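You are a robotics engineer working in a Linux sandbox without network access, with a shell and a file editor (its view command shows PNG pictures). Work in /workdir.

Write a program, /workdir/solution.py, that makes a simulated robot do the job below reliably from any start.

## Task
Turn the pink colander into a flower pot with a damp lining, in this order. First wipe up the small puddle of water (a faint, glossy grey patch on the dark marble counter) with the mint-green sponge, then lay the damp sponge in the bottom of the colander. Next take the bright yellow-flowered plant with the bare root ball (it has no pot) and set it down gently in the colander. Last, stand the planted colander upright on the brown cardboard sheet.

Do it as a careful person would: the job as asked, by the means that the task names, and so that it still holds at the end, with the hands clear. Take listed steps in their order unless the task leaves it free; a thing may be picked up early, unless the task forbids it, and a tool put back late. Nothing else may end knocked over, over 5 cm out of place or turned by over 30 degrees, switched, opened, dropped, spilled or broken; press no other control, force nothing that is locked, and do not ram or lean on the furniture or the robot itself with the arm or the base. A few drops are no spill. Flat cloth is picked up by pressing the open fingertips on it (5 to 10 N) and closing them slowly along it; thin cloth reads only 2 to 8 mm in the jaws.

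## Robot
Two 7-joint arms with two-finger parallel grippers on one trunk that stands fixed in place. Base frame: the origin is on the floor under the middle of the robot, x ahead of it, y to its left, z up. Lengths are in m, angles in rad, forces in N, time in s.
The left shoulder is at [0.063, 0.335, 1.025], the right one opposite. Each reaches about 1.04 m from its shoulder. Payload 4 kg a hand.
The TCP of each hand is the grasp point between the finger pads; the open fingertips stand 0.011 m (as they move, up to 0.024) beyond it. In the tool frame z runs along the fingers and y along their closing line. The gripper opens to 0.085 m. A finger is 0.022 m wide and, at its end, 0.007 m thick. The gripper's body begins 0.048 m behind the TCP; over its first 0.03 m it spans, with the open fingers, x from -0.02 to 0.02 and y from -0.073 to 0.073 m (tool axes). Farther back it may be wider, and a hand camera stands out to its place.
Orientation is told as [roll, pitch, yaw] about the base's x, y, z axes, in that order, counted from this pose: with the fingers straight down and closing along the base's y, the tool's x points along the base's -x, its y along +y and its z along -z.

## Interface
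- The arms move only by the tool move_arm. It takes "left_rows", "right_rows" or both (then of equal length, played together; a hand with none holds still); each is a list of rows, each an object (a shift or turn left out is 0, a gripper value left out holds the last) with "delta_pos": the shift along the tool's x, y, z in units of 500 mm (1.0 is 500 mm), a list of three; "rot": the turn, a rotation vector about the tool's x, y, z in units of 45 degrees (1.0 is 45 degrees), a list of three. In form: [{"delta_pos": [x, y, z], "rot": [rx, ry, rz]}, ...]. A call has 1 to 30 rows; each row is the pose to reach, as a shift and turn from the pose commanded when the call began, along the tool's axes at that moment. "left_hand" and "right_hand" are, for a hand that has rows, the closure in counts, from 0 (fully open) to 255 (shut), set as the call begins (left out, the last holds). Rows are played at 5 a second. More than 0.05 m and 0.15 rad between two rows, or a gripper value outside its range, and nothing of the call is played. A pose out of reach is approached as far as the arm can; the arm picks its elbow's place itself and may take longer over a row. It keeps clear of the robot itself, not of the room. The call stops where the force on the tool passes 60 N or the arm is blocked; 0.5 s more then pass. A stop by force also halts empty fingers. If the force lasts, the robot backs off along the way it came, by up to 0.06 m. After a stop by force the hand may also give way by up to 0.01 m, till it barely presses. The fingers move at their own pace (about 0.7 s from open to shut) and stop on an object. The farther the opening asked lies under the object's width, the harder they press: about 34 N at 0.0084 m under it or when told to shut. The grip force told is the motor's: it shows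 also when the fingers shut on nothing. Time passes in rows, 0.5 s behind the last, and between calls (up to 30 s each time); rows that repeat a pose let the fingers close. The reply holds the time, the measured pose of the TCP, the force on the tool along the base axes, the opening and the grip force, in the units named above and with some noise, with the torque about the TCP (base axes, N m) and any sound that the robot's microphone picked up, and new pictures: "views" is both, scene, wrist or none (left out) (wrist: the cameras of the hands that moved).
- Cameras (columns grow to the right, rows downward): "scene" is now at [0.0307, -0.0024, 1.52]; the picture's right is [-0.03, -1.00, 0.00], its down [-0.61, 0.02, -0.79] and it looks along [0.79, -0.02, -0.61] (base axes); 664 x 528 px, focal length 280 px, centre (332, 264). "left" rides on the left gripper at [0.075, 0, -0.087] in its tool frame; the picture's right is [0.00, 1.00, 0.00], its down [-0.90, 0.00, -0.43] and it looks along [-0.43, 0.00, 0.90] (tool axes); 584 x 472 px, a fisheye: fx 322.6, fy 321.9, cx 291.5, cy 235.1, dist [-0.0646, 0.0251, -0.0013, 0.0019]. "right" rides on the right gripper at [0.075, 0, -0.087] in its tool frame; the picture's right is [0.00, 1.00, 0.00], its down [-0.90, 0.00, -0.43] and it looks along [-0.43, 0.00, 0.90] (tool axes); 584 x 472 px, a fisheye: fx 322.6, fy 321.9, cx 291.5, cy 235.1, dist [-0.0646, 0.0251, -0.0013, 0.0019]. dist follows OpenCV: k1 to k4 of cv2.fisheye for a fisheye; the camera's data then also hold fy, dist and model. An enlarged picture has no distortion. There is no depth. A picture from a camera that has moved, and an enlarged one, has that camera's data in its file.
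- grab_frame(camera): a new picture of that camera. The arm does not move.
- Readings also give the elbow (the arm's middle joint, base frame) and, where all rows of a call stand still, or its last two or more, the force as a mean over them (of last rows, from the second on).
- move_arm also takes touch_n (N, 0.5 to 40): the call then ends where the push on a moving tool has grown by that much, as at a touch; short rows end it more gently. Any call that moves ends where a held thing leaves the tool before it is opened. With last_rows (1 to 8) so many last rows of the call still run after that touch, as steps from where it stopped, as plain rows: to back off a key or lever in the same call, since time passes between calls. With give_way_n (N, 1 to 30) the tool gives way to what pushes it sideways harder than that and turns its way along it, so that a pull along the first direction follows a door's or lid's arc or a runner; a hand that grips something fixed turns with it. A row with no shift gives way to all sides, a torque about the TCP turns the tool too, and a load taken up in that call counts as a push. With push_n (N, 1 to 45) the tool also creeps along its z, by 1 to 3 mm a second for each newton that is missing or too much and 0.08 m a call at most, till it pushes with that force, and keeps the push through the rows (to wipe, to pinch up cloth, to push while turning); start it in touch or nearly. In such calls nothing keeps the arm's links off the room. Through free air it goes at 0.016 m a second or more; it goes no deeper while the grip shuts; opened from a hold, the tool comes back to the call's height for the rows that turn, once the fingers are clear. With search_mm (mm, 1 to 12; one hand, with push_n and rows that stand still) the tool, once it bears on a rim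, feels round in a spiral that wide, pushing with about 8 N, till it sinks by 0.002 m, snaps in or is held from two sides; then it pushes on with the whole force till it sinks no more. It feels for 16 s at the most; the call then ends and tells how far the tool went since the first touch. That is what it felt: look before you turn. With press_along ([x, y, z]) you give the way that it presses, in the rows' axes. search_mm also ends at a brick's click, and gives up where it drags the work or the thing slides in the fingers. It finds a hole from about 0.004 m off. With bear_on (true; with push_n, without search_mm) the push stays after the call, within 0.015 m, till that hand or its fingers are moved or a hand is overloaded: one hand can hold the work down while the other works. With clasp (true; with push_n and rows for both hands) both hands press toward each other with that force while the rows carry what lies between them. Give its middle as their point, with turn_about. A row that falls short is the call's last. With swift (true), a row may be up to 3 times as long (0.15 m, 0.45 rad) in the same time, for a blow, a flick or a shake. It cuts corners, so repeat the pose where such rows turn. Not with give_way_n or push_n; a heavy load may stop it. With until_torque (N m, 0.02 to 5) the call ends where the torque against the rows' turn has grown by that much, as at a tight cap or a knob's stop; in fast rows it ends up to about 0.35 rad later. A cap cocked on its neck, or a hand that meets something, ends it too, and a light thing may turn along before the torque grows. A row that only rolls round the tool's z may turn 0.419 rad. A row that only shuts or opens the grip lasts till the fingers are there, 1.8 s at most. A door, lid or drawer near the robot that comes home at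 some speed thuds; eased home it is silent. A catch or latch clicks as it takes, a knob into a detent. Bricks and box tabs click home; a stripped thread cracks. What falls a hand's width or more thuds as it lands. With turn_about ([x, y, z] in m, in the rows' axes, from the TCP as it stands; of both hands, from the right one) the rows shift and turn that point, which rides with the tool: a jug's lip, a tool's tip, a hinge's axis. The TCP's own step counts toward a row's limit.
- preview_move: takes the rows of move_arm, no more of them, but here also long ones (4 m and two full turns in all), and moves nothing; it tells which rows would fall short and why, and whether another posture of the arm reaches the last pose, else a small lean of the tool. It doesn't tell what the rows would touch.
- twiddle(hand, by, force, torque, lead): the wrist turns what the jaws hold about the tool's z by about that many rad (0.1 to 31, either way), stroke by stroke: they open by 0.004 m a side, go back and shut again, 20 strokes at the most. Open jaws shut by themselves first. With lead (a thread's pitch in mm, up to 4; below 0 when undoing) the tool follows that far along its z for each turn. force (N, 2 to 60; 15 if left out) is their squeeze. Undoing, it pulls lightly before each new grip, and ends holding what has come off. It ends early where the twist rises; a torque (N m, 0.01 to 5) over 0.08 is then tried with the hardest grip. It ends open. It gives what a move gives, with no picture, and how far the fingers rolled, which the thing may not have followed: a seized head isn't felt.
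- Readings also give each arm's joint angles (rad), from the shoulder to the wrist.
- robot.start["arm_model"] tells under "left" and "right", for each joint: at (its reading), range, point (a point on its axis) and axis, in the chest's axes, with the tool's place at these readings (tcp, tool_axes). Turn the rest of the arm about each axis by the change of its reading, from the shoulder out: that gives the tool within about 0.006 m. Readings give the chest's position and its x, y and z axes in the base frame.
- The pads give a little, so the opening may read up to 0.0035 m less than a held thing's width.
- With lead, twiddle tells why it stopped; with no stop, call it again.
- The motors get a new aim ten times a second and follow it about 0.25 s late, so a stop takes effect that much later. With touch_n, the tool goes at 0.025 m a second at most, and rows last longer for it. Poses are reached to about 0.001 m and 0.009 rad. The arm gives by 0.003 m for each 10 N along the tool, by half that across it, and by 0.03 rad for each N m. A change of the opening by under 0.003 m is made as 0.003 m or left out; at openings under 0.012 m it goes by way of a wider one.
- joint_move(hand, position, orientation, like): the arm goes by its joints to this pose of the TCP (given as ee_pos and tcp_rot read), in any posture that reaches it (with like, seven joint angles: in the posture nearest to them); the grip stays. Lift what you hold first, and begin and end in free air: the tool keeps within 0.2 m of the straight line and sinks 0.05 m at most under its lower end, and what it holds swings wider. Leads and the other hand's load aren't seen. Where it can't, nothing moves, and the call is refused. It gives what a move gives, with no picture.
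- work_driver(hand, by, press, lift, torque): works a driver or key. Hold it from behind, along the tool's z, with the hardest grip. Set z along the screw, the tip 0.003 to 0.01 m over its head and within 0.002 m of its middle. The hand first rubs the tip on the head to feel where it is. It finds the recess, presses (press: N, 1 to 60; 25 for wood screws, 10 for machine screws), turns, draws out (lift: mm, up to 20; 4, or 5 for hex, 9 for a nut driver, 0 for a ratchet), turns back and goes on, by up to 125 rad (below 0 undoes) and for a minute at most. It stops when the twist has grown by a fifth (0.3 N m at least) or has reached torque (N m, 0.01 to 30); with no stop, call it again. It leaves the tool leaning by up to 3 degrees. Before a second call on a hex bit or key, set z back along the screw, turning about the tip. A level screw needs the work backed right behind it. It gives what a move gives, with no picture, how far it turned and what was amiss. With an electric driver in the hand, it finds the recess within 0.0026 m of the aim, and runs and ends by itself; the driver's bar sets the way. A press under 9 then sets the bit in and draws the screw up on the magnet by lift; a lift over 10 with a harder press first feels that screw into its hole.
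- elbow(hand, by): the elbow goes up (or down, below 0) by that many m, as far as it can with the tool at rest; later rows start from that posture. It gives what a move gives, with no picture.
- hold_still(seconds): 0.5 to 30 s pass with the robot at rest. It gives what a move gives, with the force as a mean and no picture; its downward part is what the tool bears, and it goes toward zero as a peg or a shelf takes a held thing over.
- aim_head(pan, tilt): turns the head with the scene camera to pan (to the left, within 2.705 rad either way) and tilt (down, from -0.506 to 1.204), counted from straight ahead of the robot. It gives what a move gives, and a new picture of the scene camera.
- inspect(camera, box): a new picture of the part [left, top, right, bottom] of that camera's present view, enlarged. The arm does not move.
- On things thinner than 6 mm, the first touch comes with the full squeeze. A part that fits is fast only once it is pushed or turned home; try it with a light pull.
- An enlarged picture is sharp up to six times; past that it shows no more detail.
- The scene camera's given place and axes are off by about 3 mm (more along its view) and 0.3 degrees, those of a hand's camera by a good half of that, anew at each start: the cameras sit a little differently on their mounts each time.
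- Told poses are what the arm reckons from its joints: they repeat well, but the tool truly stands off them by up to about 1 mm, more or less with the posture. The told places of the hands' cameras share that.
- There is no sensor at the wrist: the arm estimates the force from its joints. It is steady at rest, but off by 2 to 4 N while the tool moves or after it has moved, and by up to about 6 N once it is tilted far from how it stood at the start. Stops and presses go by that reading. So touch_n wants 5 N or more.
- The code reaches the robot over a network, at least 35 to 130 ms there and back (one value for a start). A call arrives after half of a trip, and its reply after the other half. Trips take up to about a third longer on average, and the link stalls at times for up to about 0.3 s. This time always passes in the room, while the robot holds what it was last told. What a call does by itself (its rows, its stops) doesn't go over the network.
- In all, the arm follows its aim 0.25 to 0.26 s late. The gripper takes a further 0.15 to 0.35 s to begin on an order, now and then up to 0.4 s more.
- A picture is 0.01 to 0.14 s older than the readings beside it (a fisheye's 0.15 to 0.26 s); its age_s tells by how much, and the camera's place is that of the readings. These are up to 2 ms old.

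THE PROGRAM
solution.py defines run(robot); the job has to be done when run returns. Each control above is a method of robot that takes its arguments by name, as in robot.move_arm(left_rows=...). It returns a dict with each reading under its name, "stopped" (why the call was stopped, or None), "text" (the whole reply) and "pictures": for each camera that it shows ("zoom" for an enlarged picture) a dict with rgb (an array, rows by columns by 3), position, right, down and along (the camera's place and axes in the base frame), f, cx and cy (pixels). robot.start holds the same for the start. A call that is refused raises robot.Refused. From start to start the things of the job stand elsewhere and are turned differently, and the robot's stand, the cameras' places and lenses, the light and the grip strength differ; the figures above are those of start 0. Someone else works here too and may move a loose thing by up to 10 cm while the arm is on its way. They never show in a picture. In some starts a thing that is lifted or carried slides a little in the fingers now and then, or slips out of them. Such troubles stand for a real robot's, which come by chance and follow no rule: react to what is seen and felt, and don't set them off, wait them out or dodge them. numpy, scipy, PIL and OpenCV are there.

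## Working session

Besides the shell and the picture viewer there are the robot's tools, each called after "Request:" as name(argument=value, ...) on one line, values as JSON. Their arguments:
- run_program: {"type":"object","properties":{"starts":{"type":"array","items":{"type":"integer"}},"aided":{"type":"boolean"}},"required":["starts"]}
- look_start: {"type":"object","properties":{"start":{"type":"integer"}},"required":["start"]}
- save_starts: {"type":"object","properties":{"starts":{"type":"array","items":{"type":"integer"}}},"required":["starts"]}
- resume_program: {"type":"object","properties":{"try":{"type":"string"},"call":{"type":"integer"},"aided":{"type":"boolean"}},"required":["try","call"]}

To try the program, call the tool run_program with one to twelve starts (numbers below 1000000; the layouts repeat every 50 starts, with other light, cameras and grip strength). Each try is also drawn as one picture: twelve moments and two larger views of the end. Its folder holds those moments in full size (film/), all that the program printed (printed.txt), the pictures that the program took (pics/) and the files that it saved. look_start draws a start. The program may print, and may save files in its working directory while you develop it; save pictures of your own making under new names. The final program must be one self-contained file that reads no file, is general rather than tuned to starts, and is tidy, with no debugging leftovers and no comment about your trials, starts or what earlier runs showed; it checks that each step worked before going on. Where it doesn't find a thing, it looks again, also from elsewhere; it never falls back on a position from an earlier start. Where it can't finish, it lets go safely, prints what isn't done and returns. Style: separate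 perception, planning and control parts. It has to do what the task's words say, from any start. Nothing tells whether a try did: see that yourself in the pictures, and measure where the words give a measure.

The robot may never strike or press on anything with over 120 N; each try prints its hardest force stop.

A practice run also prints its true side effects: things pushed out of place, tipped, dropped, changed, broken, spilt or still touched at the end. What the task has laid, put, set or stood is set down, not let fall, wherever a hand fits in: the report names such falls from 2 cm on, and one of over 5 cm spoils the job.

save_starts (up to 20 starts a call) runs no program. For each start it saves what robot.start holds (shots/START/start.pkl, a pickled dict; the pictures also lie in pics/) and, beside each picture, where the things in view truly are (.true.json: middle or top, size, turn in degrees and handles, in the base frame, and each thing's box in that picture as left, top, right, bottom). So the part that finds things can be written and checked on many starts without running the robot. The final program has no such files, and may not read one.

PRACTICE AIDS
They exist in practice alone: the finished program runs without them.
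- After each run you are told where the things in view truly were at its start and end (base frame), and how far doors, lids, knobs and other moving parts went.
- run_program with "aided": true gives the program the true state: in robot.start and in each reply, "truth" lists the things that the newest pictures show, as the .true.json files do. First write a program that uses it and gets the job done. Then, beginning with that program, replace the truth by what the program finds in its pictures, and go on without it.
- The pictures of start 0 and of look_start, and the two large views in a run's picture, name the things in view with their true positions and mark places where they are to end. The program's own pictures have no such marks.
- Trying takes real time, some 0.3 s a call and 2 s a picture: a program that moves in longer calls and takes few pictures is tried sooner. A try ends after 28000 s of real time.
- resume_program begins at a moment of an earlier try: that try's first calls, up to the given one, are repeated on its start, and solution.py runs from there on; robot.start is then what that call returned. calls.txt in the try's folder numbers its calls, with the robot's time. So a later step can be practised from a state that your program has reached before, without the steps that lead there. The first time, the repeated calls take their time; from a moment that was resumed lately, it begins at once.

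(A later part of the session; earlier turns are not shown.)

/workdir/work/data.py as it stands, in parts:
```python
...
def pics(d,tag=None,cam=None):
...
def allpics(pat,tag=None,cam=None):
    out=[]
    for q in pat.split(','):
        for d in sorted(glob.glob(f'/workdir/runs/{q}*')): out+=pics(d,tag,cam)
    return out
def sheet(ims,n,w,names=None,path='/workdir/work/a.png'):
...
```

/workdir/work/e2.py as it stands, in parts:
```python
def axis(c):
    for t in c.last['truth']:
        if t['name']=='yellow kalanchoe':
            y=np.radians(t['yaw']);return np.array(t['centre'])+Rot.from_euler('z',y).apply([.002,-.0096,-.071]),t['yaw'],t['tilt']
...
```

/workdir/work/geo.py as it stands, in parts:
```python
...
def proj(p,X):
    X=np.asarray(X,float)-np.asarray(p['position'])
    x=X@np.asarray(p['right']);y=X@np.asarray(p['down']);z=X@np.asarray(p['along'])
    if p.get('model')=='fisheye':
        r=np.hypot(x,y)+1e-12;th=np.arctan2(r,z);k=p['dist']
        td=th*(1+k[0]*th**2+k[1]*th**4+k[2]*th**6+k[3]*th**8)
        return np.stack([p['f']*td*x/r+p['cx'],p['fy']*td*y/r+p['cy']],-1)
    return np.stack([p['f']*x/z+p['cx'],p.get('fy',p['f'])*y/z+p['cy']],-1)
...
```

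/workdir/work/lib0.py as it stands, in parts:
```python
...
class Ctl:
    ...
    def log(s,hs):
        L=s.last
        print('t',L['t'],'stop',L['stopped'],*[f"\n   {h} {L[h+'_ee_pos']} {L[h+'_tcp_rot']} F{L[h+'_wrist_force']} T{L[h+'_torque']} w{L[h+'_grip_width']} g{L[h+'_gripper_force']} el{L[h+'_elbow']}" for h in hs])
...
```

View /workdir/work/a.png

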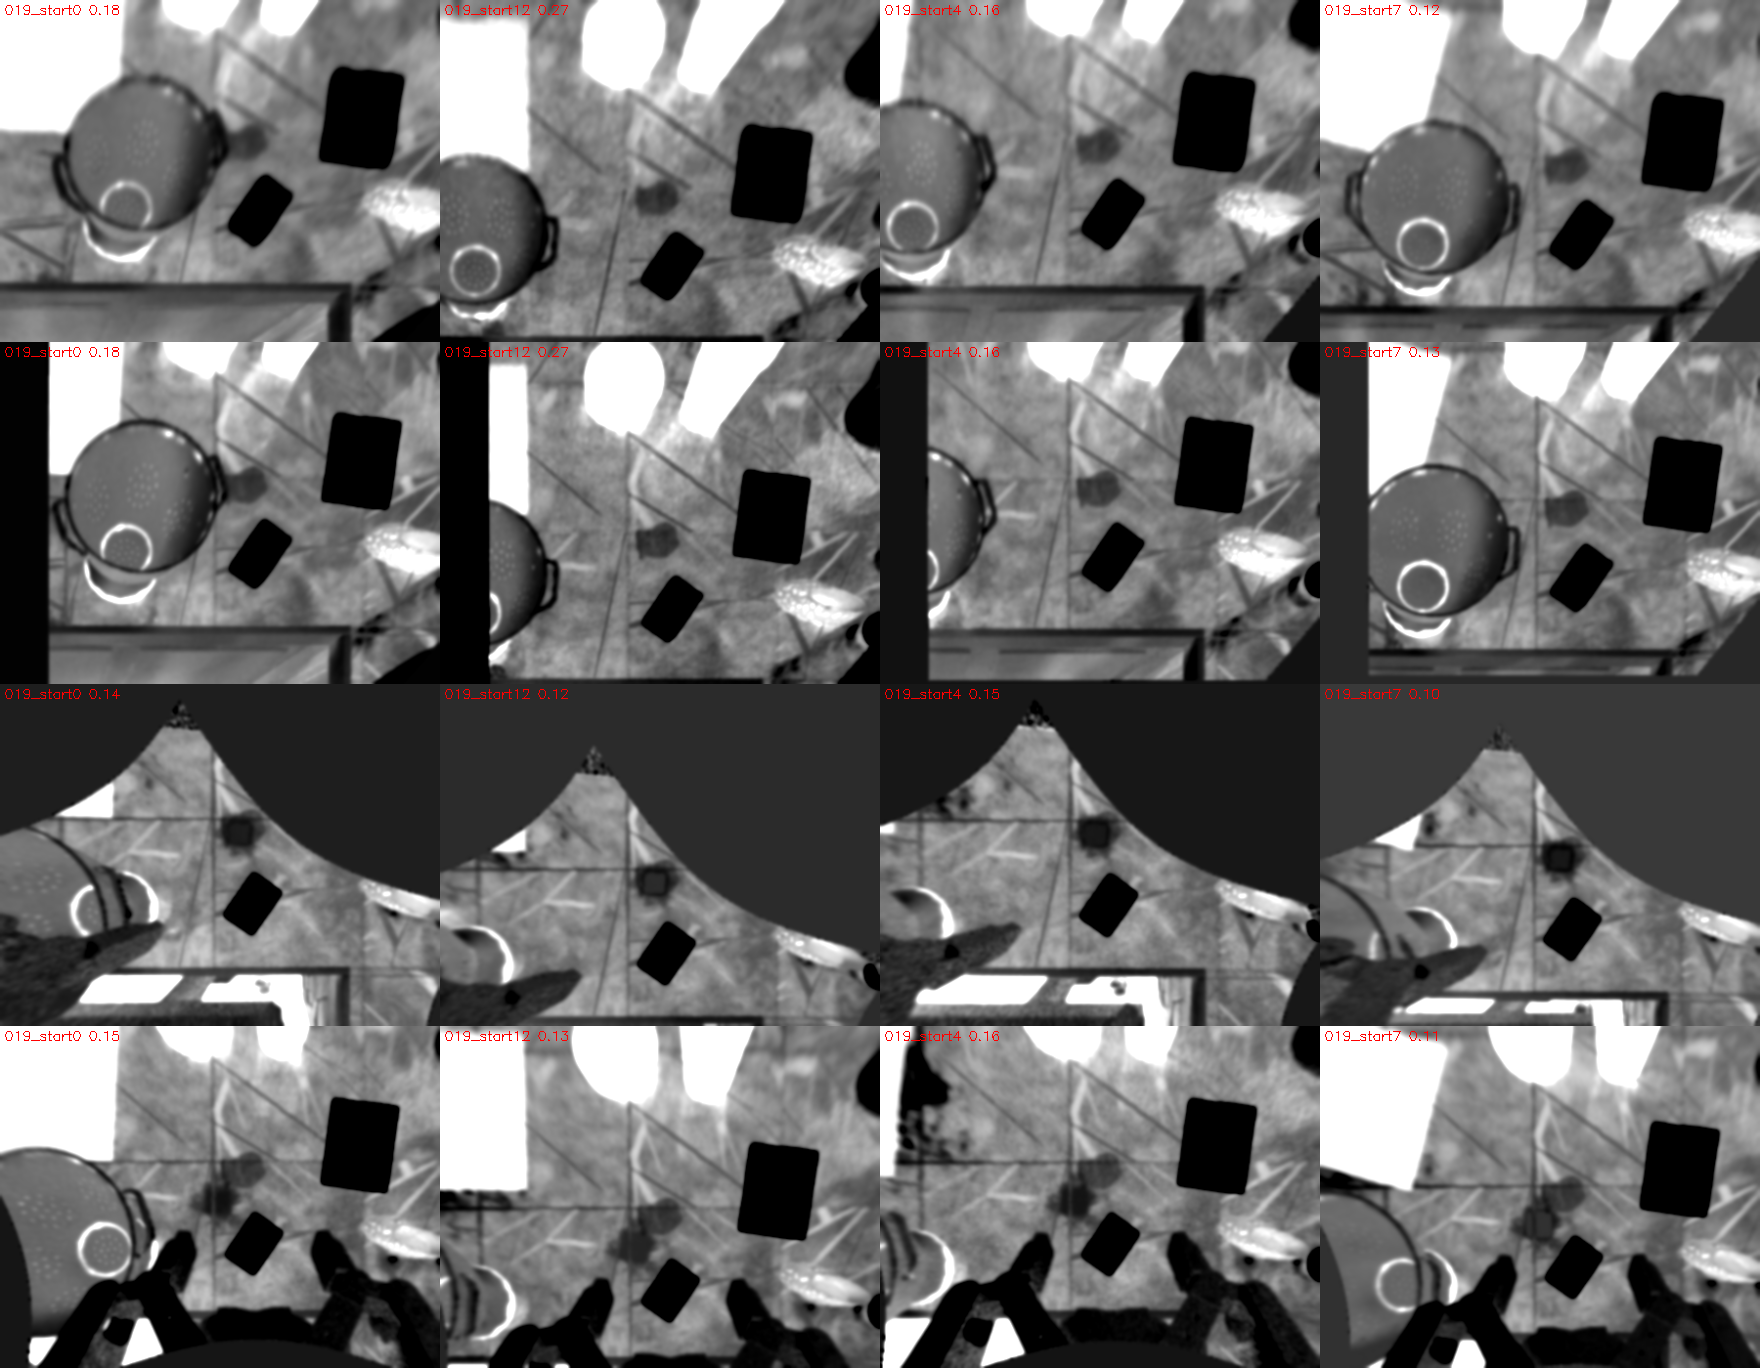

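```bash
cd /workdir/work && cat > a.py <<'E'
from data import *
from geo import *
import pickle
np.set_printoptions(precision=2,suppress=True,linewidth=170)
def feat(p,X):
    im=np.log(cv2.GaussianBlur(p['rgb'].astype(np.float32),(0,0),.8)+3);uv=proj(p,X).round().astype(int)
    ok=(uv[:,0]>=0)&(uv[:,1]>=0)&(uv[:,0]<im.shape[1])&(uv[:,1]<im.shape[0]);v=im[uv[ok,1],uv[ok,0]]
    return np.c_[np.exp(v.mean(1)),v[:,0]-v[:,1],v[:,1]-v[:,2]]
rng=np.random.default_rng(0);disc=lambda c,r,z:np.c_[np.array(c[:2])+rng.uniform(-r,r,(300,2))*.7,np.full(300,z)]
for tag in('survey','wr2'):
  for p in allpics('019',tag):
    T=p['truth'];o=[]
    for X in (disc(T['mint sponge']['centre'],.025,.934),disc(np.array(T['spray card']['top'])+[.03,0,0],.05,.913),disc(np.array(T['mint sponge']['centre'])+[.25,0,0],.08,.91)):
        f=feat(p,X);o.append(np.median(f,0) if len(f) else None)
    f=feat(p,disc(T['colander']['centre'],.105,1.03));
    if len(f)>20: m=f[:,1]-f[:,2];o.append(np.median(f,0));o.append(np.percentile(m,[10,50,90]))
    if tag=='survey':
        f=feat(p,disc(T['yellow kalanchoe']['centre'],.05,1.11));f=f[(f[:,0]>50)&(f[:,1]>0)];o.append(np.median(f,0))
        if 'cream kalanchoe' in T:
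            f=feat(p,disc(T['cream kalanchoe']['centre'],.05,1.12));f=f[(f[:,0]>60)&(f[:,1]>0)]
            if len(f):o.append(np.median(f,0))
    print(p['run'][4:],*o)
E
python a.py
```

```text
start0 [156.17  -0.41   0.14] [133.86   0.18   0.27] [74.03  0.12  0.09] [163.6    0.2   -0.05] [0.22 0.24 0.26] [90.25  0.22  1.03] [122.07   0.09   0.47]
start1 [153.47  -0.42   0.09] [129.6    0.18   0.23] [72.42  0.12  0.06] [166.37   0.19  -0.08] [0.25 0.27 0.29] [88.95  0.21  1.22] [90.94  0.07  0.4 ]
start11 [179.08  -0.4    0.13] [148.47   0.18   0.25] [83.31  0.11  0.08] [185.72   0.2   -0.05] [0.23 0.26 0.28] [90.75  0.22  1.12] [135.78   0.09   0.46]
start12 [128.72  -0.37   0.15] [103.51   0.25   0.29] [57.66  0.18  0.12] [129.85   0.25  -0.03] [0.26 0.28 0.32] [77.75  0.26  1.04] [84.    0.13  0.48]
start2 [155.81  -0.4    0.14] [136.36   0.2    0.27] [71.74  0.14  0.1 ] [161.98   0.22  -0.04] [0.23 0.25 0.28] [82.99  0.23  1.11] [122.54   0.11   0.49]
start3 [166.91  -0.47   0.08] [142.25   0.12   0.21] [77.17  0.06  0.04] [166.33   0.14  -0.09] [0.21 0.23 0.25] [94.71  0.15  0.98] [110.96   0.03   0.44]
start4 [147.05  -0.42   0.11] [131.68   0.18   0.23] [66.72  0.13  0.07] [146.35   0.2   -0.07] [0.25 0.27 0.3 ] [81.05  0.22  1.17] [113.53   0.09   0.45]
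start5 [141.22  -0.4    0.14] [130.13   0.2    0.26] [74.89  0.13  0.09] [160.01   0.2   -0.04] [0.23 0.24 0.26] [86.35  0.22  1.07] [118.02   0.1    0.48]
start6 [173.79  -0.45   0.1 ] [146.93   0.14   0.22] [84.31  0.07  0.06] [171.03   0.16  -0.08] [0.21 0.23 0.25] [100.43   0.17   1.11] [128.36   0.05   0.45]
start7 [152.55  -0.43   0.09] [131.35   0.17   0.22] [71.65  0.11  0.05] [164.7    0.18  -0.09] [0.24 0.26 0.29] [87.23  0.2   1.09] [121.68   0.07   0.43]
start8 [161.67  -0.41   0.13] [136.94   0.18   0.27] [75.13  0.12  0.09] [169.55   0.19  -0.05] [0.22 0.24 0.26] [99.08  0.2   1.03] [119.1    0.09   0.49]
start9 [154.32  -0.46   0.09] [134.83   0.14   0.22] [71.51  0.07  0.05] [157.23   0.15  -0.08] [0.21 0.23 0.24] [90.15  0.17  1.1 ] [94.25  0.03  0.41]
start0 [159.37  -0.42   0.13] [136.17   0.17   0.25] [73.88  0.08  0.08] [166.99   0.17  -0.05] [0.2  0.22 0.24]
start1 [175.97  -0.41   0.09] [145.92   0.17   0.21] [85.97  0.08  0.05] [185.49   0.17  -0.08] [0.23 0.25 0.27]
start11 [188.01  -0.41   0.1 ] [166.63   0.17   0.21] [92.56  0.08  0.05]
start12 [192.53  -0.41   0.09] [168.01   0.17   0.21] [94.22  0.09  0.05]
start2 [181.78  -0.45   0.11] [162.1    0.13   0.22] [86.27  0.05  0.06] [198.22   0.15  -0.07] [0.19 0.22 0.23]
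start3 [163.61  -0.37   0.15] [147.39   0.21   0.26] [81.22  0.13  0.11] [166.67   0.22  -0.03] [0.09 0.25 0.26]
start4 [191.06  -0.4    0.12] [161.01   0.17   0.22] [93.37  0.1   0.08]
start5 [160.2   -0.38   0.13] [142.11   0.2    0.24] [81.88  0.12  0.08] [176.68   0.21  -0.05] [0.24 0.26 0.28]
start6 [147.29  -0.46   0.1 ] [131.24   0.14   0.22] [73.5   0.05  0.05] [146.98   0.15  -0.08] [0.22 0.23 0.25]
start7 [186.28  -0.42   0.09] [163.03   0.16   0.2 ] [91.79  0.07  0.05] [204.49   0.17  -0.09] [0.24 0.25 0.27]
start8 [191.75  -0.4    0.13] [162.71   0.17   0.24] [87.2   0.09  0.09] [205.14   0.18  -0.05] [0.21 0.23 0.24]
start9 [192.82  -0.4    0.1 ] [171.53   0.17   0.2 ] [96.14  0.1   0.06] [200.05   0.19  -0.07] [0.24 0.26 0.27]
```

```bash
cd /workdir/work/src && cat > a_head.py <<'E'
"""Wipe up the puddle, line the colander with the sponge, plant it and stand it on the cardboard."""
from dataclasses import dataclass

import cv2
import numpy as np
from scipy.optimize import minimize
from scipy.spatial.transform import Rotation

# ------------------------------------------------------------------ the things and their measures

COUNTER = 0.91                  # height of the work top
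WORK_AREA = (0.30, 1.06, -0.66, 0.62)   # x and y bounds of what the arms can work on

SPONGE_LENGTH, SPONGE_WIDTH, SPONGE_HEIGHT = 0.096, 0.064, 0.024
SHEET_LENGTH, SHEET_WIDTH, SHEET_HEIGHT = 0.20, 0.16, 0.003

RIM_RADIUS, RIM_HEIGHT = 0.1205, 0.120
HANDLE_REACH, HANDLE_HEIGHT, HANDLE_HALF = 0.139, 0.126, 0.040
FOOT_RADIUS = 0.072
LINING_HEIGHT = 0.065           # top of the sponge in the colander, over the colander's foot

BALL_FOOT, BALL_TOP, BALL_HEIGHT = 0.033, 0.0425, 0.070     # radii and height of the root ball
BLOOM_HEIGHT, CROWN_RADIUS, PLANT_HEIGHT = 0.195, 0.08, 0.225

UP = np.array([0.0, 0.0, 1.0])


# ------------------------------------------------------------------ geometry

def level(angle):
    """The level unit vector (or vectors) with that bearing."""
    return np.stack([np.cos(angle), np.sin(angle), np.zeros_like(angle)], -1)


def bearing(vector):
    return float(np.arctan2(vector[1], vector[0]))


def wrap(angle, period=2 * np.pi):
    return (angle + period / 2) % period - period / 2


def at_height(point, z):
    return np.array([point[0], point[1], z], float)


def gap(a, b):
    """Level distance between two points."""
    return float(np.hypot(a[0] - b[0], a[1] - b[1]))


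def unit(vector):
    return vector / max(np.linalg.norm(vector), 1e-9)


def turn(axis, angle):
    return Rotation.from_euler(axis, angle).as_matrix()


def angle_between(a, b):
    """Size of the turn between two orientations."""
    return float(Rotation.from_matrix(a.T @ b).magnitude())


FINGERS_DOWN = np.diag([1.0, -1.0, -1.0])       # hand camera ahead, jaws closing sideways


def hand_axes(heading, lean=0.0, roll=0.0):
    """Tool axes with the fingers swung from straight down toward the heading by lean."""
    return turn('z', heading) @ turn('y', -lean) @ FINGERS_DOWN @ turn('z', roll)

E
cat > b_see.py <<'E'

# ------------------------------------------------------------------ perception: pictures

class View:
    """One picture: its camera's geometry and its colours as logarithmic ratios."""

    def __init__(self, picture):
        self.origin = np.array(picture['position'], float)
        self.axes = np.array([picture['right'], picture['down'], picture['along']], float)
        self.focal = np.array([picture['f'], picture.get('fy', picture['f'])], float)
        self.centre = np.array([picture['cx'], picture['cy']], float)
        self.lens = picture['dist'] if picture.get('model') == 'fisheye' else None
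        logs = np.log(cv2.GaussianBlur(np.asarray(picture['rgb'], np.float32), (0, 0), 0.8) + 3)
        self.light = logs.mean(2)
        self.red = logs[..., 0] - logs[..., 1]
        self.yellow = logs[..., 1] - logs[..., 2]
        self.size = np.array(self.light.shape[::-1])

    def project(self, points):
        """Pixels of points in the base frame."""
        local = (np.asarray(points, float) - self.origin) @ self.axes.T
        across, depth = local[..., :2], local[..., 2:]
        if self.lens is None:
            return self.centre + self.focal * across / np.maximum(depth, 1e-4)
        radius = np.linalg.norm(across, axis=-1, keepdims=True) + 1e-9
        off = np.arctan2(radius, depth)
        bent = off * (1 + sum(k * off ** (2 * i + 2) for i, k in enumerate(self.lens)))
        return self.centre + self.focal * bent * across / radius

    def sample(self, image, points, outside=np.nan):
        """Values of an image of this view at a two-dimensional array of points."""
        pixels = np.clip(self.project(points), -9, 9999).astype(np.float32)
        values = cv2.remap(image.astype(np.float32), pixels[..., 0], pixels[..., 1], cv2.INTER_LINEAR,
                           borderMode=cv2.BORDER_REPLICATE)
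        return np.where(((pixels >= 0) & (pixels <= self.size - 1)).all(-1), values, outside).astype(np.float32)

    def box(self, centre, half):
        """The part of the picture that holds a ball of that radius, for enlarging."""
        corners = self.project(centre + half * np.array([[1, 1], [-1, -1]]) @ self.axes[:2])
        low, high = corners.min(0), corners.max(0)
        span = np.minimum((high - low).max() * self.size / self.size.min(), self.size)
        low = np.clip((low + high - span) / 2, 0, self.size - span)
        return [int(v) for v in (*low, *(low + span))]

    def mint(self):
        return (self.red < -0.2) & (self.yellow > -0.04) & (self.yellow < 0.33) & (self.light > 3.4)

    def pink(self):
        return (self.red - self.yellow > 0.14) & (self.yellow < 0.05) & (self.red < 0.42) & (self.light > 3.8)

    def bloom(self):
        return (self.yellow > 0.8) & (self.red > 0.04) & (self.red < 0.42) & (self.light > 3.6)


class Grid:
    """A level raster over the counter: rows run along x, columns along y."""

    def __init__(self, bounds, cell):
        self.cell = cell
        self.corner = np.array([bounds[0], bounds[2]])
        self.xy = np.stack(np.meshgrid(np.arange(*bounds[:2], cell), np.arange(*bounds[2:], cell), indexing='ij'), -1)

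    @classmethod
    def around(cls, centre, half, cell):
        return cls((centre[0] - half, centre[0] + half, centre[1] - half, centre[1] + half), cell)

    @classmethod
    def search(cls, near, half, cell):
        """The neighbourhood of a point, or the whole work area without one."""
        return cls(WORK_AREA, cell) if near is None else cls.around(near, half, cell)

    def points(self, z):
        return np.dstack([self.xy, np.full(self.xy.shape[:2], z)])

    def offsets(self, half):
        """x and y of the cells of a square kernel."""
        steps = np.arange(-int(half / self.cell), int(half / self.cell) + 1) * self.cell
        return np.meshgrid(steps, steps, indexing='ij')

    def peak(self, score):
        index = np.unravel_index(np.argmax(score), score.shape)
        return self.xy[index], float(score[index])


def mean_under(image, kernel):
    """The image's mean under a kernel's mask, at every cell."""
    kernel = kernel.astype(np.float32)
    return cv2.filter2D(image.astype(np.float32), -1, kernel / kernel.sum(), borderType=cv2.BORDER_CONSTANT)


def climb(score, guess, steps):
    """Parameters near the guess that maximise a score, and that score."""
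    steps = np.asarray(steps, float)
    simplex = np.vstack([np.zeros(len(steps)), np.eye(len(steps))])
    best = minimize(lambda v: -score(guess + v * steps), simplex[0], method='Nelder-Mead',
                    options=dict(initial_simplex=simplex, xatol=0.03, fatol=1e-4, maxfev=80 * len(steps)))
    return guess + best.x * steps, -float(best.fun)


def marble_colour(view):
    """Median lightness, redness and yellowness of the bare counter in a view."""
    points = Grid(WORK_AREA, 0.01).points(COUNTER)
    light, red, yellow = (view.sample(image, points) for image in (view.light, view.red, view.yellow))
    grey = (abs(red - 0.1) < 0.15) & (abs(yellow - 0.07) < 0.12)
    if grey.sum() < 10:
        return float(np.median(view.light)), 0.1, 0.07
    dark = grey & (light < np.percentile(light[grey], 30) + 0.35)
    return tuple(float(np.median(values[dark])) for values in (light, red, yellow))


# ------------------------------------------------------------------ perception: things

@dataclass
class Spot:
    """Where a thing stands: the middle of its underside, and the bearing of its long axis."""
    place: np.ndarray
    yaw: float = 0.0


def find_sponge(view, near=None, floor=COUNTER):
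    """The sponge's footprint is what its outline covers on both its upper and its lower plane."""
    grid = Grid.search(near, 0.2, 0.002 if near is None else 0.001)
    mint = view.mint()
    footprint = np.minimum(*(view.sample(mint, grid.points(z), 0)
                             for z in (floor + 0.003, floor + SPONGE_HEIGHT - 0.002))) > 0.5
    outlines, _ = cv2.findContours(footprint.astype(np.uint8), cv2.RETR_EXTERNAL, cv2.CHAIN_APPROX_NONE)
    if not outlines:
        return None
    outline = max(outlines, key=cv2.contourArea)
    corners = cv2.boxPoints(cv2.minAreaRect(outline))[:, ::-1] * grid.cell + grid.corner
    short, long = sorted([corners[1] - corners[0], corners[2] - corners[1]], key=np.linalg.norm)
    if abs(np.linalg.norm(long) - SPONGE_LENGTH) > 0.022 or abs(np.linalg.norm(short) - SPONGE_WIDTH) > 0.018:
        return None
    return Spot(at_height(corners.mean(0), floor), bearing(long))


def find_rim(view, near=None, floor=COUNTER):
    """The middle of the colander's foot, from the circle that is pink inside and not outside."""
    pink = view.pink()
    z = floor + RIM_HEIGHT
    grid = Grid.search(near, 0.3, 0.004)
    radius = np.hypot(*grid.offsets(0.14))
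    seen = view.sample(pink, grid.points(z), 0)
    guess, score = grid.peak(mean_under(seen, (radius > 0.098) & (radius < 0.116))
                             - mean_under(seen, (radius > 0.122) & (radius < 0.136)))
    if score < 0.25:
        return None
    soft = cv2.GaussianBlur(pink.astype(np.float32), (0, 0), 1.0)
    radii = np.array([0.111, 0.113, 0.115, 0.117, 0.119, 0.121, 0.123, 0.125])
    rings = radii[:, None, None] * level(np.linspace(0, 2 * np.pi, 180, endpoint=False))

    def fit(centre):
        values = view.sample(soft, at_height(centre, z) + rings, 0)
        return np.mean(np.maximum(values[:4].mean(0) - values[4:].mean(0), 0) ** 2)

    return at_height(climb(fit, guess, [0.003, 0.003])[0], floor)


def find_handles(view, place):
    """Bearing of the line through the colander's two handles: bright steel bars beside the rim."""
    yaws = np.radians(np.arange(0, 360, 2.0))
    along = np.linspace(-HANDLE_HALF, HANDLE_HALF, 21)[None, :, None] * level(yaws + np.pi / 2)[:, None]
    steel = view.light - 2.0 * np.maximum(abs(view.red - 0.03) - 0.06, 0) - 2.0 * np.maximum(view.yellow - 0.08, 0)

    def strip(reach):
        return view.sample(steel, place + HANDLE_HEIGHT * UP + reach * level(yaws)[:, None] + along)

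    ridges = [strip(r) - np.maximum(strip(r - 0.008), strip(r + 0.008))
              for r in HANDLE_REACH + np.arange(-0.004, 0.0041, 0.002)]
    score = np.max([np.clip(np.nan_to_num(ridge), -0.1, 0.4).mean(1) for ridge in ridges], 0)
    both = score[:90] + score[90:]
    return float(yaws[np.argmax(both)]) if both.max() > 0.12 else None


def find_sheet(view, near=None):
    """The cardboard: a rectangle of its size that is brown inside, with marble round it."""
    light, red, yellow = marble_colour(view)
    brown = (view.light > light + 0.3) & (abs(view.red - red - 0.07) < 0.08) & (abs(view.yellow - yellow - 0.17) < 0.09)
    marble = (view.light < light + 0.35) & (abs(view.red - red) < 0.12) & (abs(view.yellow - yellow) < 0.1)
    z = COUNTER + SHEET_HEIGHT
    grid = Grid.search(near, 0.3, 0.005) if near is not None else Grid(np.add(WORK_AREA, [0, 0.15, 0, 0]), 0.005)
    is_brown, is_marble = (view.sample(mask, grid.points(z), 0) for mask in (brown, marble))
    x, y = grid.offsets(0.16)
    guesses = []
    for yaw in np.radians(np.arange(0, 180, 6.0)):
        beyond = np.maximum(abs(x * np.cos(yaw) + y * np.sin(yaw)) - SHEET_LENGTH / 2,
                            abs(y * np.cos(yaw) - x * np.sin(yaw)) - SHEET_WIDTH / 2)
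        centre, score = grid.peak(mean_under(is_brown - 2 * is_marble, beyond < 0)
                                  + mean_under(0.5 * is_marble - 1.5 * is_brown, (beyond > 0) & (beyond < 0.02)))
        guesses.append((score, np.append(centre, yaw)))
    score, guess = max(guesses, key=lambda entry: entry[0])
    if score < 0.45:
        return None
    contrast = cv2.GaussianBlur(brown.astype(np.float32) - marble, (0, 0), 1.0)
    run = np.linspace(-1, 1, 30)
    edge = np.concatenate([np.stack(pair, -1) for s in (-np.ones(30), np.ones(30)) for pair in ((run, s), (s, run))])
    margins = np.array([-0.007, -0.004, -0.0015, 0.0015, 0.004, 0.007])[:, None, None]
    frames = edge * (np.array([SHEET_LENGTH, SHEET_WIDTH]) / 2 + margins)

    def fit(pose):
        values = view.sample(contrast, at_height(pose, z) + frames @ turn('z', pose[2]).T[:2], 0)
        return values[:3].mean() - values[3:].mean()

    pose, _ = climb(fit, guess, [0.004, 0.004, 0.04])
    return Spot(at_height(pose, z), float(pose[2]))


def find_bloom(view, near=None, z=COUNTER + BLOOM_HEIGHT):
    """The middle of the largest bunch of bright yellow flowers, taken to be at height z."""
    grid = Grid.search(near, 0.3, 0.004)
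    bloom = view.sample(view.bloom(), grid.points(z), 0)
    centre, share = grid.peak(mean_under(bloom, np.hypot(*grid.offsets(0.08)) < 0.07))
    if share < 0.08:
        return None
    weight = bloom * (np.linalg.norm(grid.xy - centre, axis=-1) < 0.1)
    return at_height((grid.xy * weight[..., None]).sum((0, 1)) / weight.sum(), z)


def find_puddle(view, near=None):
    """A hand-sized patch of the marble that is greyer than the marble on all sides, and no brighter.

    Returns its middle and how clearly it stands out.
    """
    grid = Grid.search(near, 0.16, 0.004)
    points = grid.points(COUNTER)
    light, red, yellow = (view.sample(image, points) - usual for image, usual
                          in zip((view.light, view.red, view.yellow), marble_colour(view)))
    marble = (abs(light) < 0.45) & (abs(red + yellow) < 0.22) & (abs(red - yellow) < 0.09)
    marble = cv2.erode(marble.astype(np.uint8), np.ones((3, 3))) > 0
    warmth, light = np.where(marble, red + yellow, 0), np.where(marble, light, 0)
    x, y = grid.offsets(0.07)
    radius, sector = np.hypot(x, y), np.floor(np.arctan2(y, x) / (np.pi / 3)) % 6

    def over_marble(image, kernel):
        share = mean_under(marble, kernel)
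        return np.where(share > 0.4, mean_under(image, kernel) / np.maximum(share, 0.4), np.nan)

    core, ring = radius < 0.026, (radius > 0.042) & (radius < 0.062)
    inside = over_marble(warmth, core)
    drops = np.sort([over_marble(warmth, ring & (sector == k)) - inside for k in range(6)], 0)
    uneven = np.sqrt(np.maximum(over_marble(light ** 2, core) - over_marble(light, core) ** 2, 0))
    glare = np.maximum(abs(over_marble(light, core) - over_marble(light, ring) - 0.05) - 0.12, 0)
    score = (drops[0] + drops[1] + 2 * drops[2]) / 4 - 0.4 * uneven - 0.3 * glare
    centre, clarity = grid.peak(np.nan_to_num(score, nan=-1.0))
    return at_height(centre, COUNTER), clarity

E
cd .. && cat > see.py <<'E'
exec(open('/workdir/work/src/a_head.py').read()+open('/workdir/work/src/b_see.py').read())
E
cat > a.py <<'E'
from data import *
from see import *
import time
np.set_printoptions(precision=0,suppress=True,linewidth=170)
def sy(t):
    c=np.array(t['corners']);e=sorted([c[1]-c[0],c[2]-c[1]],key=np.linalg.norm)[1];return bearing(e)
mm=lambda a,b:None if a is None else np.round((np.array(a[:2])-b[:2])*1000)
dg=lambda a,b:None if a is None else round(np.degrees(wrap(a-b,np.pi)))
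for tag in sys.argv[1:]:
  print(tag)
  for p in allpics('019',tag):
    T=p['truth'];v=View(p);t=time.time();o=[]
    s=find_sponge(v);o+=['sp',s and mm(s.place,T['mint sponge']['centre']),s and dg(s.yaw,sy(T['mint sponge']))]
    c=find_rim(v);o+=['rim',mm(c,T['colander']['centre']),None if c is None else dg(find_handles(v,c),np.radians(T['colander']['yaw']))]
    s=find_sheet(v);o+=['sheet',s and mm(s.place,T['spray card']['top']),s and dg(s.yaw,np.radians(T['spray card']['yaw']))]
    o+=['bloom',mm(find_bloom(v),T['yellow kalanchoe']['centre'])]
    c,k=find_puddle(v);o+=['pud',mm(c,np.array(T['mint sponge']['centre'])+[.145,.02,0]),round(k,3)]
    print(p['run'][4:],*o,'%.1fs'%(time.time()-t))
E
python a.py survey z2 col wr2
```

```text
survey
start0 sp [ 7. -1.] 1 rim [18. -1.] 2 sheet [-92.  58.] -90 bloom [-6. -7.] pud [241. 772.] 0.09 0.3s
start1 sp [1. 1.] -1 rim [17.  3.] 68 sheet [-73.  78.] -1 bloom [ 4. -7.] pud [257. 766.] 0.107 0.3s
start11 sp [-3. 14.] 1 rim [ 3. 11.] 7 sheet [ 72. -57.] 0 bloom [ 0. 10.] pud [265. 776.] 0.118 0.3s
start12 sp [-4.  5.] 0 rim [3. 3.] 7 sheet [-79.  82.] 1 bloom [-11. -12.] pud [249. 762.] 0.146 0.3s
start2 sp [-0.  3.] 0 rim [11.  6.] 7 sheet [-37. 113.] 89 bloom [10.  7.] pud [255. 762.] 0.134 0.3s
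start3 sp [-1.  4.] 0 rim [5. 3.] 8 sheet [-93.  62.] 0 bloom [-14. -11.] pud [255. 764.] 0.128 0.3s
start4 sp [-1.  3.] 1 rim [11.  6.] 9 sheet [-92.  69.] 90 bloom [ 5. -6.] pud [261. 770.] 0.119 0.3s
start5 sp [9. 1.] 1 rim [19.  1.] None sheet [ 67. -99.] -90 bloom [-8.  5.] pud [201. 768.] 0.103 0.2s
start6 sp [-5.  2.] 0 rim [4. 1.] 4 sheet [ 40. 105.] 90 bloom [-18.   0.] pud [229. 762.] 0.094 0.3s
start7 sp [ 8. -4.] 0 rim [20. -1.] 9 sheet None None bloom [12.  4.] pud [215. 760.] 0.102 0.2s
start8 sp [-3.  3.] 0 rim [6. 0.] 7 sheet [-106.   48.] 90 bloom [-8. -1.] pud [247. 762.] 0.136 0.3s
start9 sp [-3.  7.] -1 rim [7. 5.] -32 sheet [  26. -104.] 89 bloom [ 4. -8.] pud [243. 766.] 0.137 0.3s
z2
start0 sp [ 4. -1.] 0 rim [16. -1.] 6 sheet [ 88. -77.] 0 bloom None pud [  9. -12.] 0.084 0.3s
start1 sp [-0.  0.] 0 rim [15.  4.] 68 sheet [ 61. -97.] 90 bloom None pud [5. 2.] 0.067 0.3s
start11 sp [-4. 14.] 1 rim None None sheet None None bloom None pud [ -71. -356.] 0.072 0.2s
start12 sp [-6.  4.] 0 rim [2. 1.] 5 sheet [ 39. -98.] -90 bloom None pud [-7.  6.] 0.078 0.3s
start2 sp [-2.  3.] 0 rim [9. 3.] 7 sheet None None bloom None pud [3. 6.] 0.065 0.2s
start3 sp [-3.  4.] 1 rim [ 6. 10.] 4 sheet [  2. -68.] 0 bloom None pud [-1.  4.] 0.063 0.3s
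start4 sp [-2.  3.] 0 rim [12.  5.] 1 sheet None None bloom None pud [1. 2.] 0.07 0.3s
start5 sp [7. 1.] 1 rim [19.  0.] None sheet [ 81. -79.] 0 bloom None pud [21. -8.] 0.095 0.2s
start6 sp [-7.  2.] 0 rim [14. 16.] -38 sheet [ 48. -97.] 89 bloom None pud [-3.  6.] 0.067 0.3s
start7 sp [ 7. -3.] 0 rim [19. -2.] 7 sheet [  34. -115.] -90 bloom None pud [11. -4.] 0.067 0.3s
start8 sp [-5.  3.] 1 rim [6. 2.] 71 sheet None None bloom None pud [-5.  2.] 0.07 0.2s
start9 sp [-4.  6.] 0 rim [6. 5.] -34 sheet None None bloom None pud [-1. 10.] 0.07 0.2s
col
start0 sp None None rim [15. -2.] 8 sheet [-75. -13.] 5 bloom None pud [ 5. 28.] 0.066 0.3s
start1 sp None None rim [14.  1.] 66 sheet [-48.  -7.] -88 bloom None pud [ 1. 10.] 0.09 0.3s
start11 sp None None rim [ 2. 10.] 5 sheet [-109.   58.] 90 bloom None pud [-171.  252.] 0.02 0.3s
start12 sp None None rim [2. 2.] 7 sheet [-81.  79.] 0 bloom None pud [-167.  246.] 0.013 0.3s
start2 sp None None rim [8. 5.] 7 sheet [-80. -69.] 0 bloom None pud [-1. 22.] 0.104 0.3s
start3 sp None None rim [5. 2.] 8 sheet [-106.   53.] -9 bloom None pud [-1. 16.] 0.092 0.3s
start4 sp None None rim [9. 5.] 9 sheet [-96.  22.] -83 bloom None pud [ 57. 286.] 0.009 0.3s
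start5 sp None None rim [17. -0.] None sheet [-26. -18.] -89 bloom None pud [25. -4.] 0.083 0.3s
start6 sp None None rim [4. 0.] 6 sheet [-76.  95.] 89 bloom None pud [-19. 530.] 0.011 0.3s
start7 sp None None rim [18. -4.] 7 sheet [-82. -63.] 0 bloom None pud [11. 20.] 0.058 0.3s
start8 sp None None rim [ 5. -1.] 5 sheet [-104.  -16.] -87 bloom None pud [-5. 18.] 0.104 0.3s
start9 sp None None rim [6. 4.] -34 sheet [-98. -59.] 13 bloom None pud [-1. 30.] 0.065 0.3s
wr2
start0 sp [2. 1.] 0 rim [ 8. 14.] 8 sheet [ 89. -68.] 1 bloom None pud [-295.   44.] 0.179 0.3s
start1 sp [-1. -2.] 0 rim [ 7. 12.] -2 sheet [ -41. -104.] 89 bloom None pud [-303.  -18.] 0.168 0.3s
start11 sp [-0. -1.] 0 rim None None sheet [-78. -68.] 0 bloom None pud [-235. -236.] 0.123 0.3s
start12 sp [ 6. -1.] 0 rim None None sheet [ 95. -73.] 0 bloom None pud [-291.   42.] 0.15 0.3s
start2 sp [ 2. -0.] 0 rim [12. 29.] 19 sheet [ 68. -85.] -2 bloom None pud [-293.   30.] 0.154 0.3s
start3 sp [2. 1.] -1 rim [ 9. 14.] 10 sheet [-64. -81.] -1 bloom None pud [-293.   52.] 0.194 0.3s
start4 sp [ 1. -1.] 0 rim None None sheet [-107.  -35.] -89 bloom None pud [-299.   22.] 0.147 0.3s
start5 sp [ 0. -2.] 0 rim [7. 7.] 73 sheet [ 75. -82.] 0 bloom None pud [-295.   40.] 0.185 0.3s
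start6 sp [2. 2.] 1 rim None None sheet [-45. -99.] -90 bloom None pud [-299.   22.] 0.16 0.3s
start7 sp [4. 1.] 0 rim [5. 9.] 87 sheet [  29. -110.] -89 bloom None pud [-293.   32.] 0.151 0.3s
start8 sp [ 2. -1.] 1 rim [ 5. 13.] None sheet [105. -43.] 90 bloom None pud [-293.   18.] 0.164 0.3s
start9 sp [2. 2.] 0 rim [ 9. 20.] 8 sheet [ 65. -85.] -2 bloom None pud [-297.   42.] 0.183 0.3s
```

```bash
cd /workdir/work && cat > a.py <<'E'
from data import *
from see import *
def top(v,rgb,g,z): return np.dstack([v.sample(rgb[...,k],g.points(z),0) for k in range(3)])
ims=[]
P=allpics('019','col')[:4]+[allpics('019','wr2')[i] for i in(0,1,7,9)]
for p in P:
    v=View(p);T=p['truth']['colander'];c=np.array(T['centre']);g=Grid.around(c,.17,.0008)
    im=top(v,p['rgb'],g,1.03).astype(np.uint8).copy();m=v.sample(v.pink(),g.points(1.03),0)>.5
    cs,_=cv2.findContours(m.astype(np.uint8),cv2.RETR_LIST,1);cv2.drawContours(im,cs,-1,(0,0,255),1)
    n=im.shape[0]//2;cv2.circle(im,(n,n),int(.1205/.0008),(0,255,0),1)
    for h in T['handles']: cv2.circle(im,tuple(((np.array(h[:2])-g.corner)/g.cell)[::-1].astype(int).tolist()),3,(255,0,0),-1)
    ims.append(im[::-1,::-1])
for p in allpics('019','survey')[:4]:
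    v=View(p);light,red,yellow=marble_colour(v);print(np.exp(light),red,yellow)
    brown = (v.light > light + 0.3) & (abs(v.red - red - 0.07) < 0.08) & (abs(v.yellow - yellow - 0.17) < 0.09)
    marble = (v.light < light + 0.35) & (abs(v.red - red) < 0.12) & (abs(v.yellow - yellow) < 0.1)
    g=Grid((.2,1.3,-.55,.55),.0025);ims.append(top(v,np.dstack([brown*255,marble*120,v.pink()*255]),g,.913)[::-1,::-1])
sheet(ims,4,425)
E
python a.py
```

```text
72.66030408265901 0.10304760932922363 0.08883815258741379
71.9351444945548 0.09194765239953995 0.04326930269598961
82.56679460578665 0.09904371201992035 0.07334234565496445
58.12558090075828 0.15466225147247314 0.1108105331659317
```

View /workdir/work/a.png

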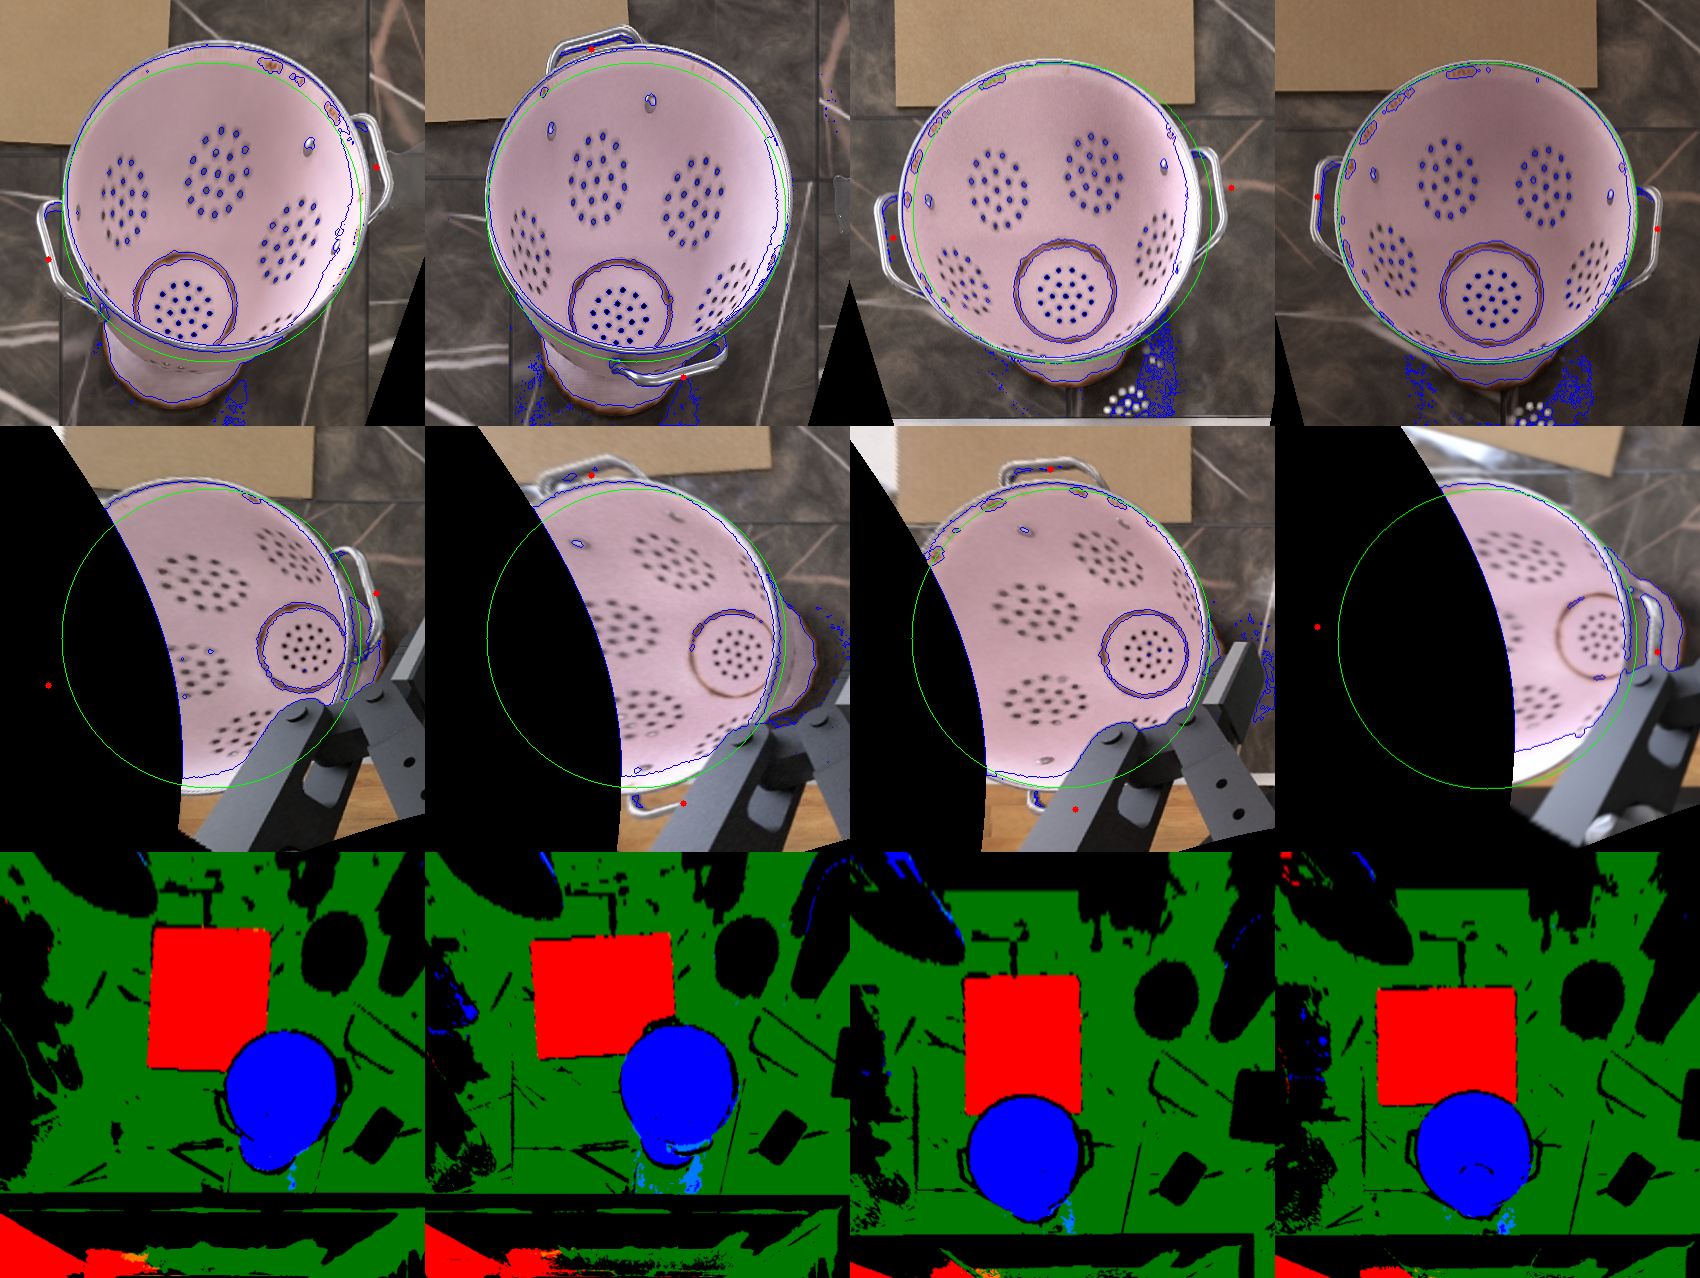

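```bash
cd /workdir/work && cat > a.py <<'E'
from data import *
from see import *
np.set_printoptions(precision=4,suppress=True,linewidth=170)
# rim: profile of pink and light against radius, for heights, wrist views with true centre
P=[p for p in allpics('019','wr2')]+allpics('019','col')
ang=np.linspace(0,2*np.pi,180,endpoint=False)
R=[]
for p in P:
    v=View(p);c=np.array(p['truth']['colander']['centre']);soft=cv2.GaussianBlur(v.pink().astype(np.float32),(0,0),.7)
    wr=v.lens is not None
    def fit(q):
        cc=c[:2] if wr else c[:2]+q[:2]
        z=q[1] if wr else 1.036;r=q[0] if wr else q[2]
        vals=v.sample(soft,at_height(cc,z)+(r+np.array([-.003,-.002,-.001,.001,.002,.003]))[:,None,None]*level(ang),0)
        return np.mean(np.maximum(vals[:3].mean(0)-vals[3:].mean(0),0)**2)
    s=find_sponge(View([q for q in pics('/workdir/runs/'+p['run'],'z2')][0]));e=s.place[:2]-p['truth']['mint sponge']['centre'][:2]
    if wr: print(p['run'],climb(fit,np.array([.116,1.036]),[.002,.002]))
    else: print(p['run'],climb(fit,np.array([e[0],e[1],.116]),[.002,.002,.002]),e)
for p in allpics('019','survey'):
    v=View(p);light,red,yellow=marble_colour(v)
    brown = (v.light > light + 0.3) & (abs(v.red - red - 0.07) < 0.08) & (abs(v.yellow - yellow - 0.17) < 0.09)
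    g=Grid.around(p['truth']['spray card']['top'],.27,.001);m=(v.sample(brown,g.points(.913),0)>.5).astype(np.uint8)
    cs,_=cv2.findContours(m,0,1);print(cv2.minAreaRect(max(cs,key=cv2.contourArea))[1],end=' ')
E
python a.py
```

```text
019_start0 (array([0.1168, 1.0433]), 0.2851634621620178)
019_start1 (array([0.1175, 1.0409]), 0.29734140634536743)
019_start11 (array([0.1133, 1.0396]), 0.08577287197113037)
019_start12 (array([0.1194, 1.041 ]), 0.0734553337097168)
019_start2 (array([0.1186, 1.0421]), 0.20151862502098083)
019_start3 (array([0.118 , 1.0443]), 0.2634824812412262)
019_start4 (array([0.1147, 1.0376]), 0.06816437095403671)
019_start5 (array([0.1177, 1.0393]), 0.2936379611492157)
019_start6 (array([0.1122, 1.0368]), 0.16374890506267548)
019_start7 (array([0.1188, 1.0392]), 0.2525312304496765)
019_start8 (array([0.1167, 1.0408]), 0.24820846319198608)
019_start9 (array([0.1172, 1.0472]), 0.23069317638874054)
019_start0 (array([ 0.0075, -0.0022,  0.1187]), 0.6411361694335938) [ 0.0041 -0.0011]
019_start1 (array([0.0066, 0.0044, 0.1148]), 0.41614750027656555) [-0.0002  0.0004]
019_start11 (array([-0.0026,  0.0092,  0.1165]), 0.6289171576499939) [-0.004  0.014]
019_start12 (array([-0.0036,  0.0008,  0.117 ]), 0.6644797325134277) [-0.0058  0.0044]
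019_start2 (array([-0.0011,  0.0056,  0.1153]), 0.39334946870803833) [-0.0019  0.0032]
019_start3 (array([-0.0016,  0.002 ,  0.1176]), 0.6688330173492432) [-0.0033  0.0035]
019_start4 (array([-0.0017,  0.0046,  0.1151]), 0.37597453594207764) [-0.0023  0.0034]
019_start5 (array([ 0.0094, -0.0001,  0.1188]), 0.6154490113258362) [0.0071 0.0007]
019_start6 (array([-0.0025, -0.0003,  0.1171]), 0.591013491153717) [-0.0069  0.0024]
019_start7 (array([ 0.0101, -0.0045,  0.1189]), 0.606389045715332) [ 0.0069 -0.0035]
019_start8 (array([0.0002, 0.0034, 0.1139]), 0.48590466380119324) [-0.0049  0.0031]
019_start9 (array([-0.0003,  0.0039,  0.1173]), 0.6023074984550476) [-0.0039  0.0062]
(309.55401611328125, 375.47930908203125) (310.52154541015625, 367.9382629394531) (360.55340576171875, 305.064208984375) (303.95355224609375, 363.0321350097656) (366.5186462402344, 307.6044921875) (369.64801025390625, 307.7645263671875) (307.7414245605469, 373.3255310058594) (306.99993896484375, 367.99993896484375) (307.11920166015625, 364.4638977050781) (368.58111572265625, 309.416259765625) (364.6508483886719, 302.7201843261719) (364.64166259765625, 304.8478088378906) 
```

```bash
cd /workdir/work && python - <<'E'
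import re
s=open('src/a_head.py').read()
s=s.replace("0.20, 0.16, 0.003","0.36, 0.30, 0.003").replace("RIM_RADIUS, RIM_HEIGHT = 0.1205, 0.120","RIM_RADIUS, RIM_HEIGHT = 0.1205, 0.130").replace("0.139, 0.126, 0.040","0.139, 0.124, 0.030")
open('src/a_head.py','w').write(s)
s=open('src/b_see.py').read()
s=s.replace("radii = np.array([0.111, 0.113, 0.115, 0.117, 0.119, 0.121, 0.123, 0.125])","radii = RIM_RADIUS - 0.003 + np.array([-0.007, -0.005, -0.003, -0.001, 0.001, 0.002, 0.003, 0.005])")
s=s.replace("grid = Grid.search(near, 0.3, 0.005) if near is not None else Grid(np.add(WORK_AREA, [0, 0.15, 0, 0]), 0.005)","grid = Grid(np.add(WORK_AREA, [0, 0.25, 0, 0]), 0.008) if near is None else Grid.around(near, 0.42, 0.008)").replace("x, y = grid.offsets(0.16)","x, y = grid.offsets(0.27)").replace("(beyond < 0.02)","(beyond < 0.03)")
open('src/b_see.py','w').write(s)
E
cat > a.py <<'E'
from data import *
from see import *
ims=[]
for p in allpics('019','col'):
    v=View(p);T=p['truth']['colander'];c=find_rim(v)
    a=np.radians(T['yaw']+np.arange(-90,270,.25));r=np.arange(.16,.095,-.0006)
    X=c+.124*UP+r[:,None,None]*level(a)
    ims.append(np.dstack([v.sample(p['rgb'][...,k],X,0) for k in range(3)]))
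sheet(ims,1,1440)
E
python a.py
```

```text
(no output)
```

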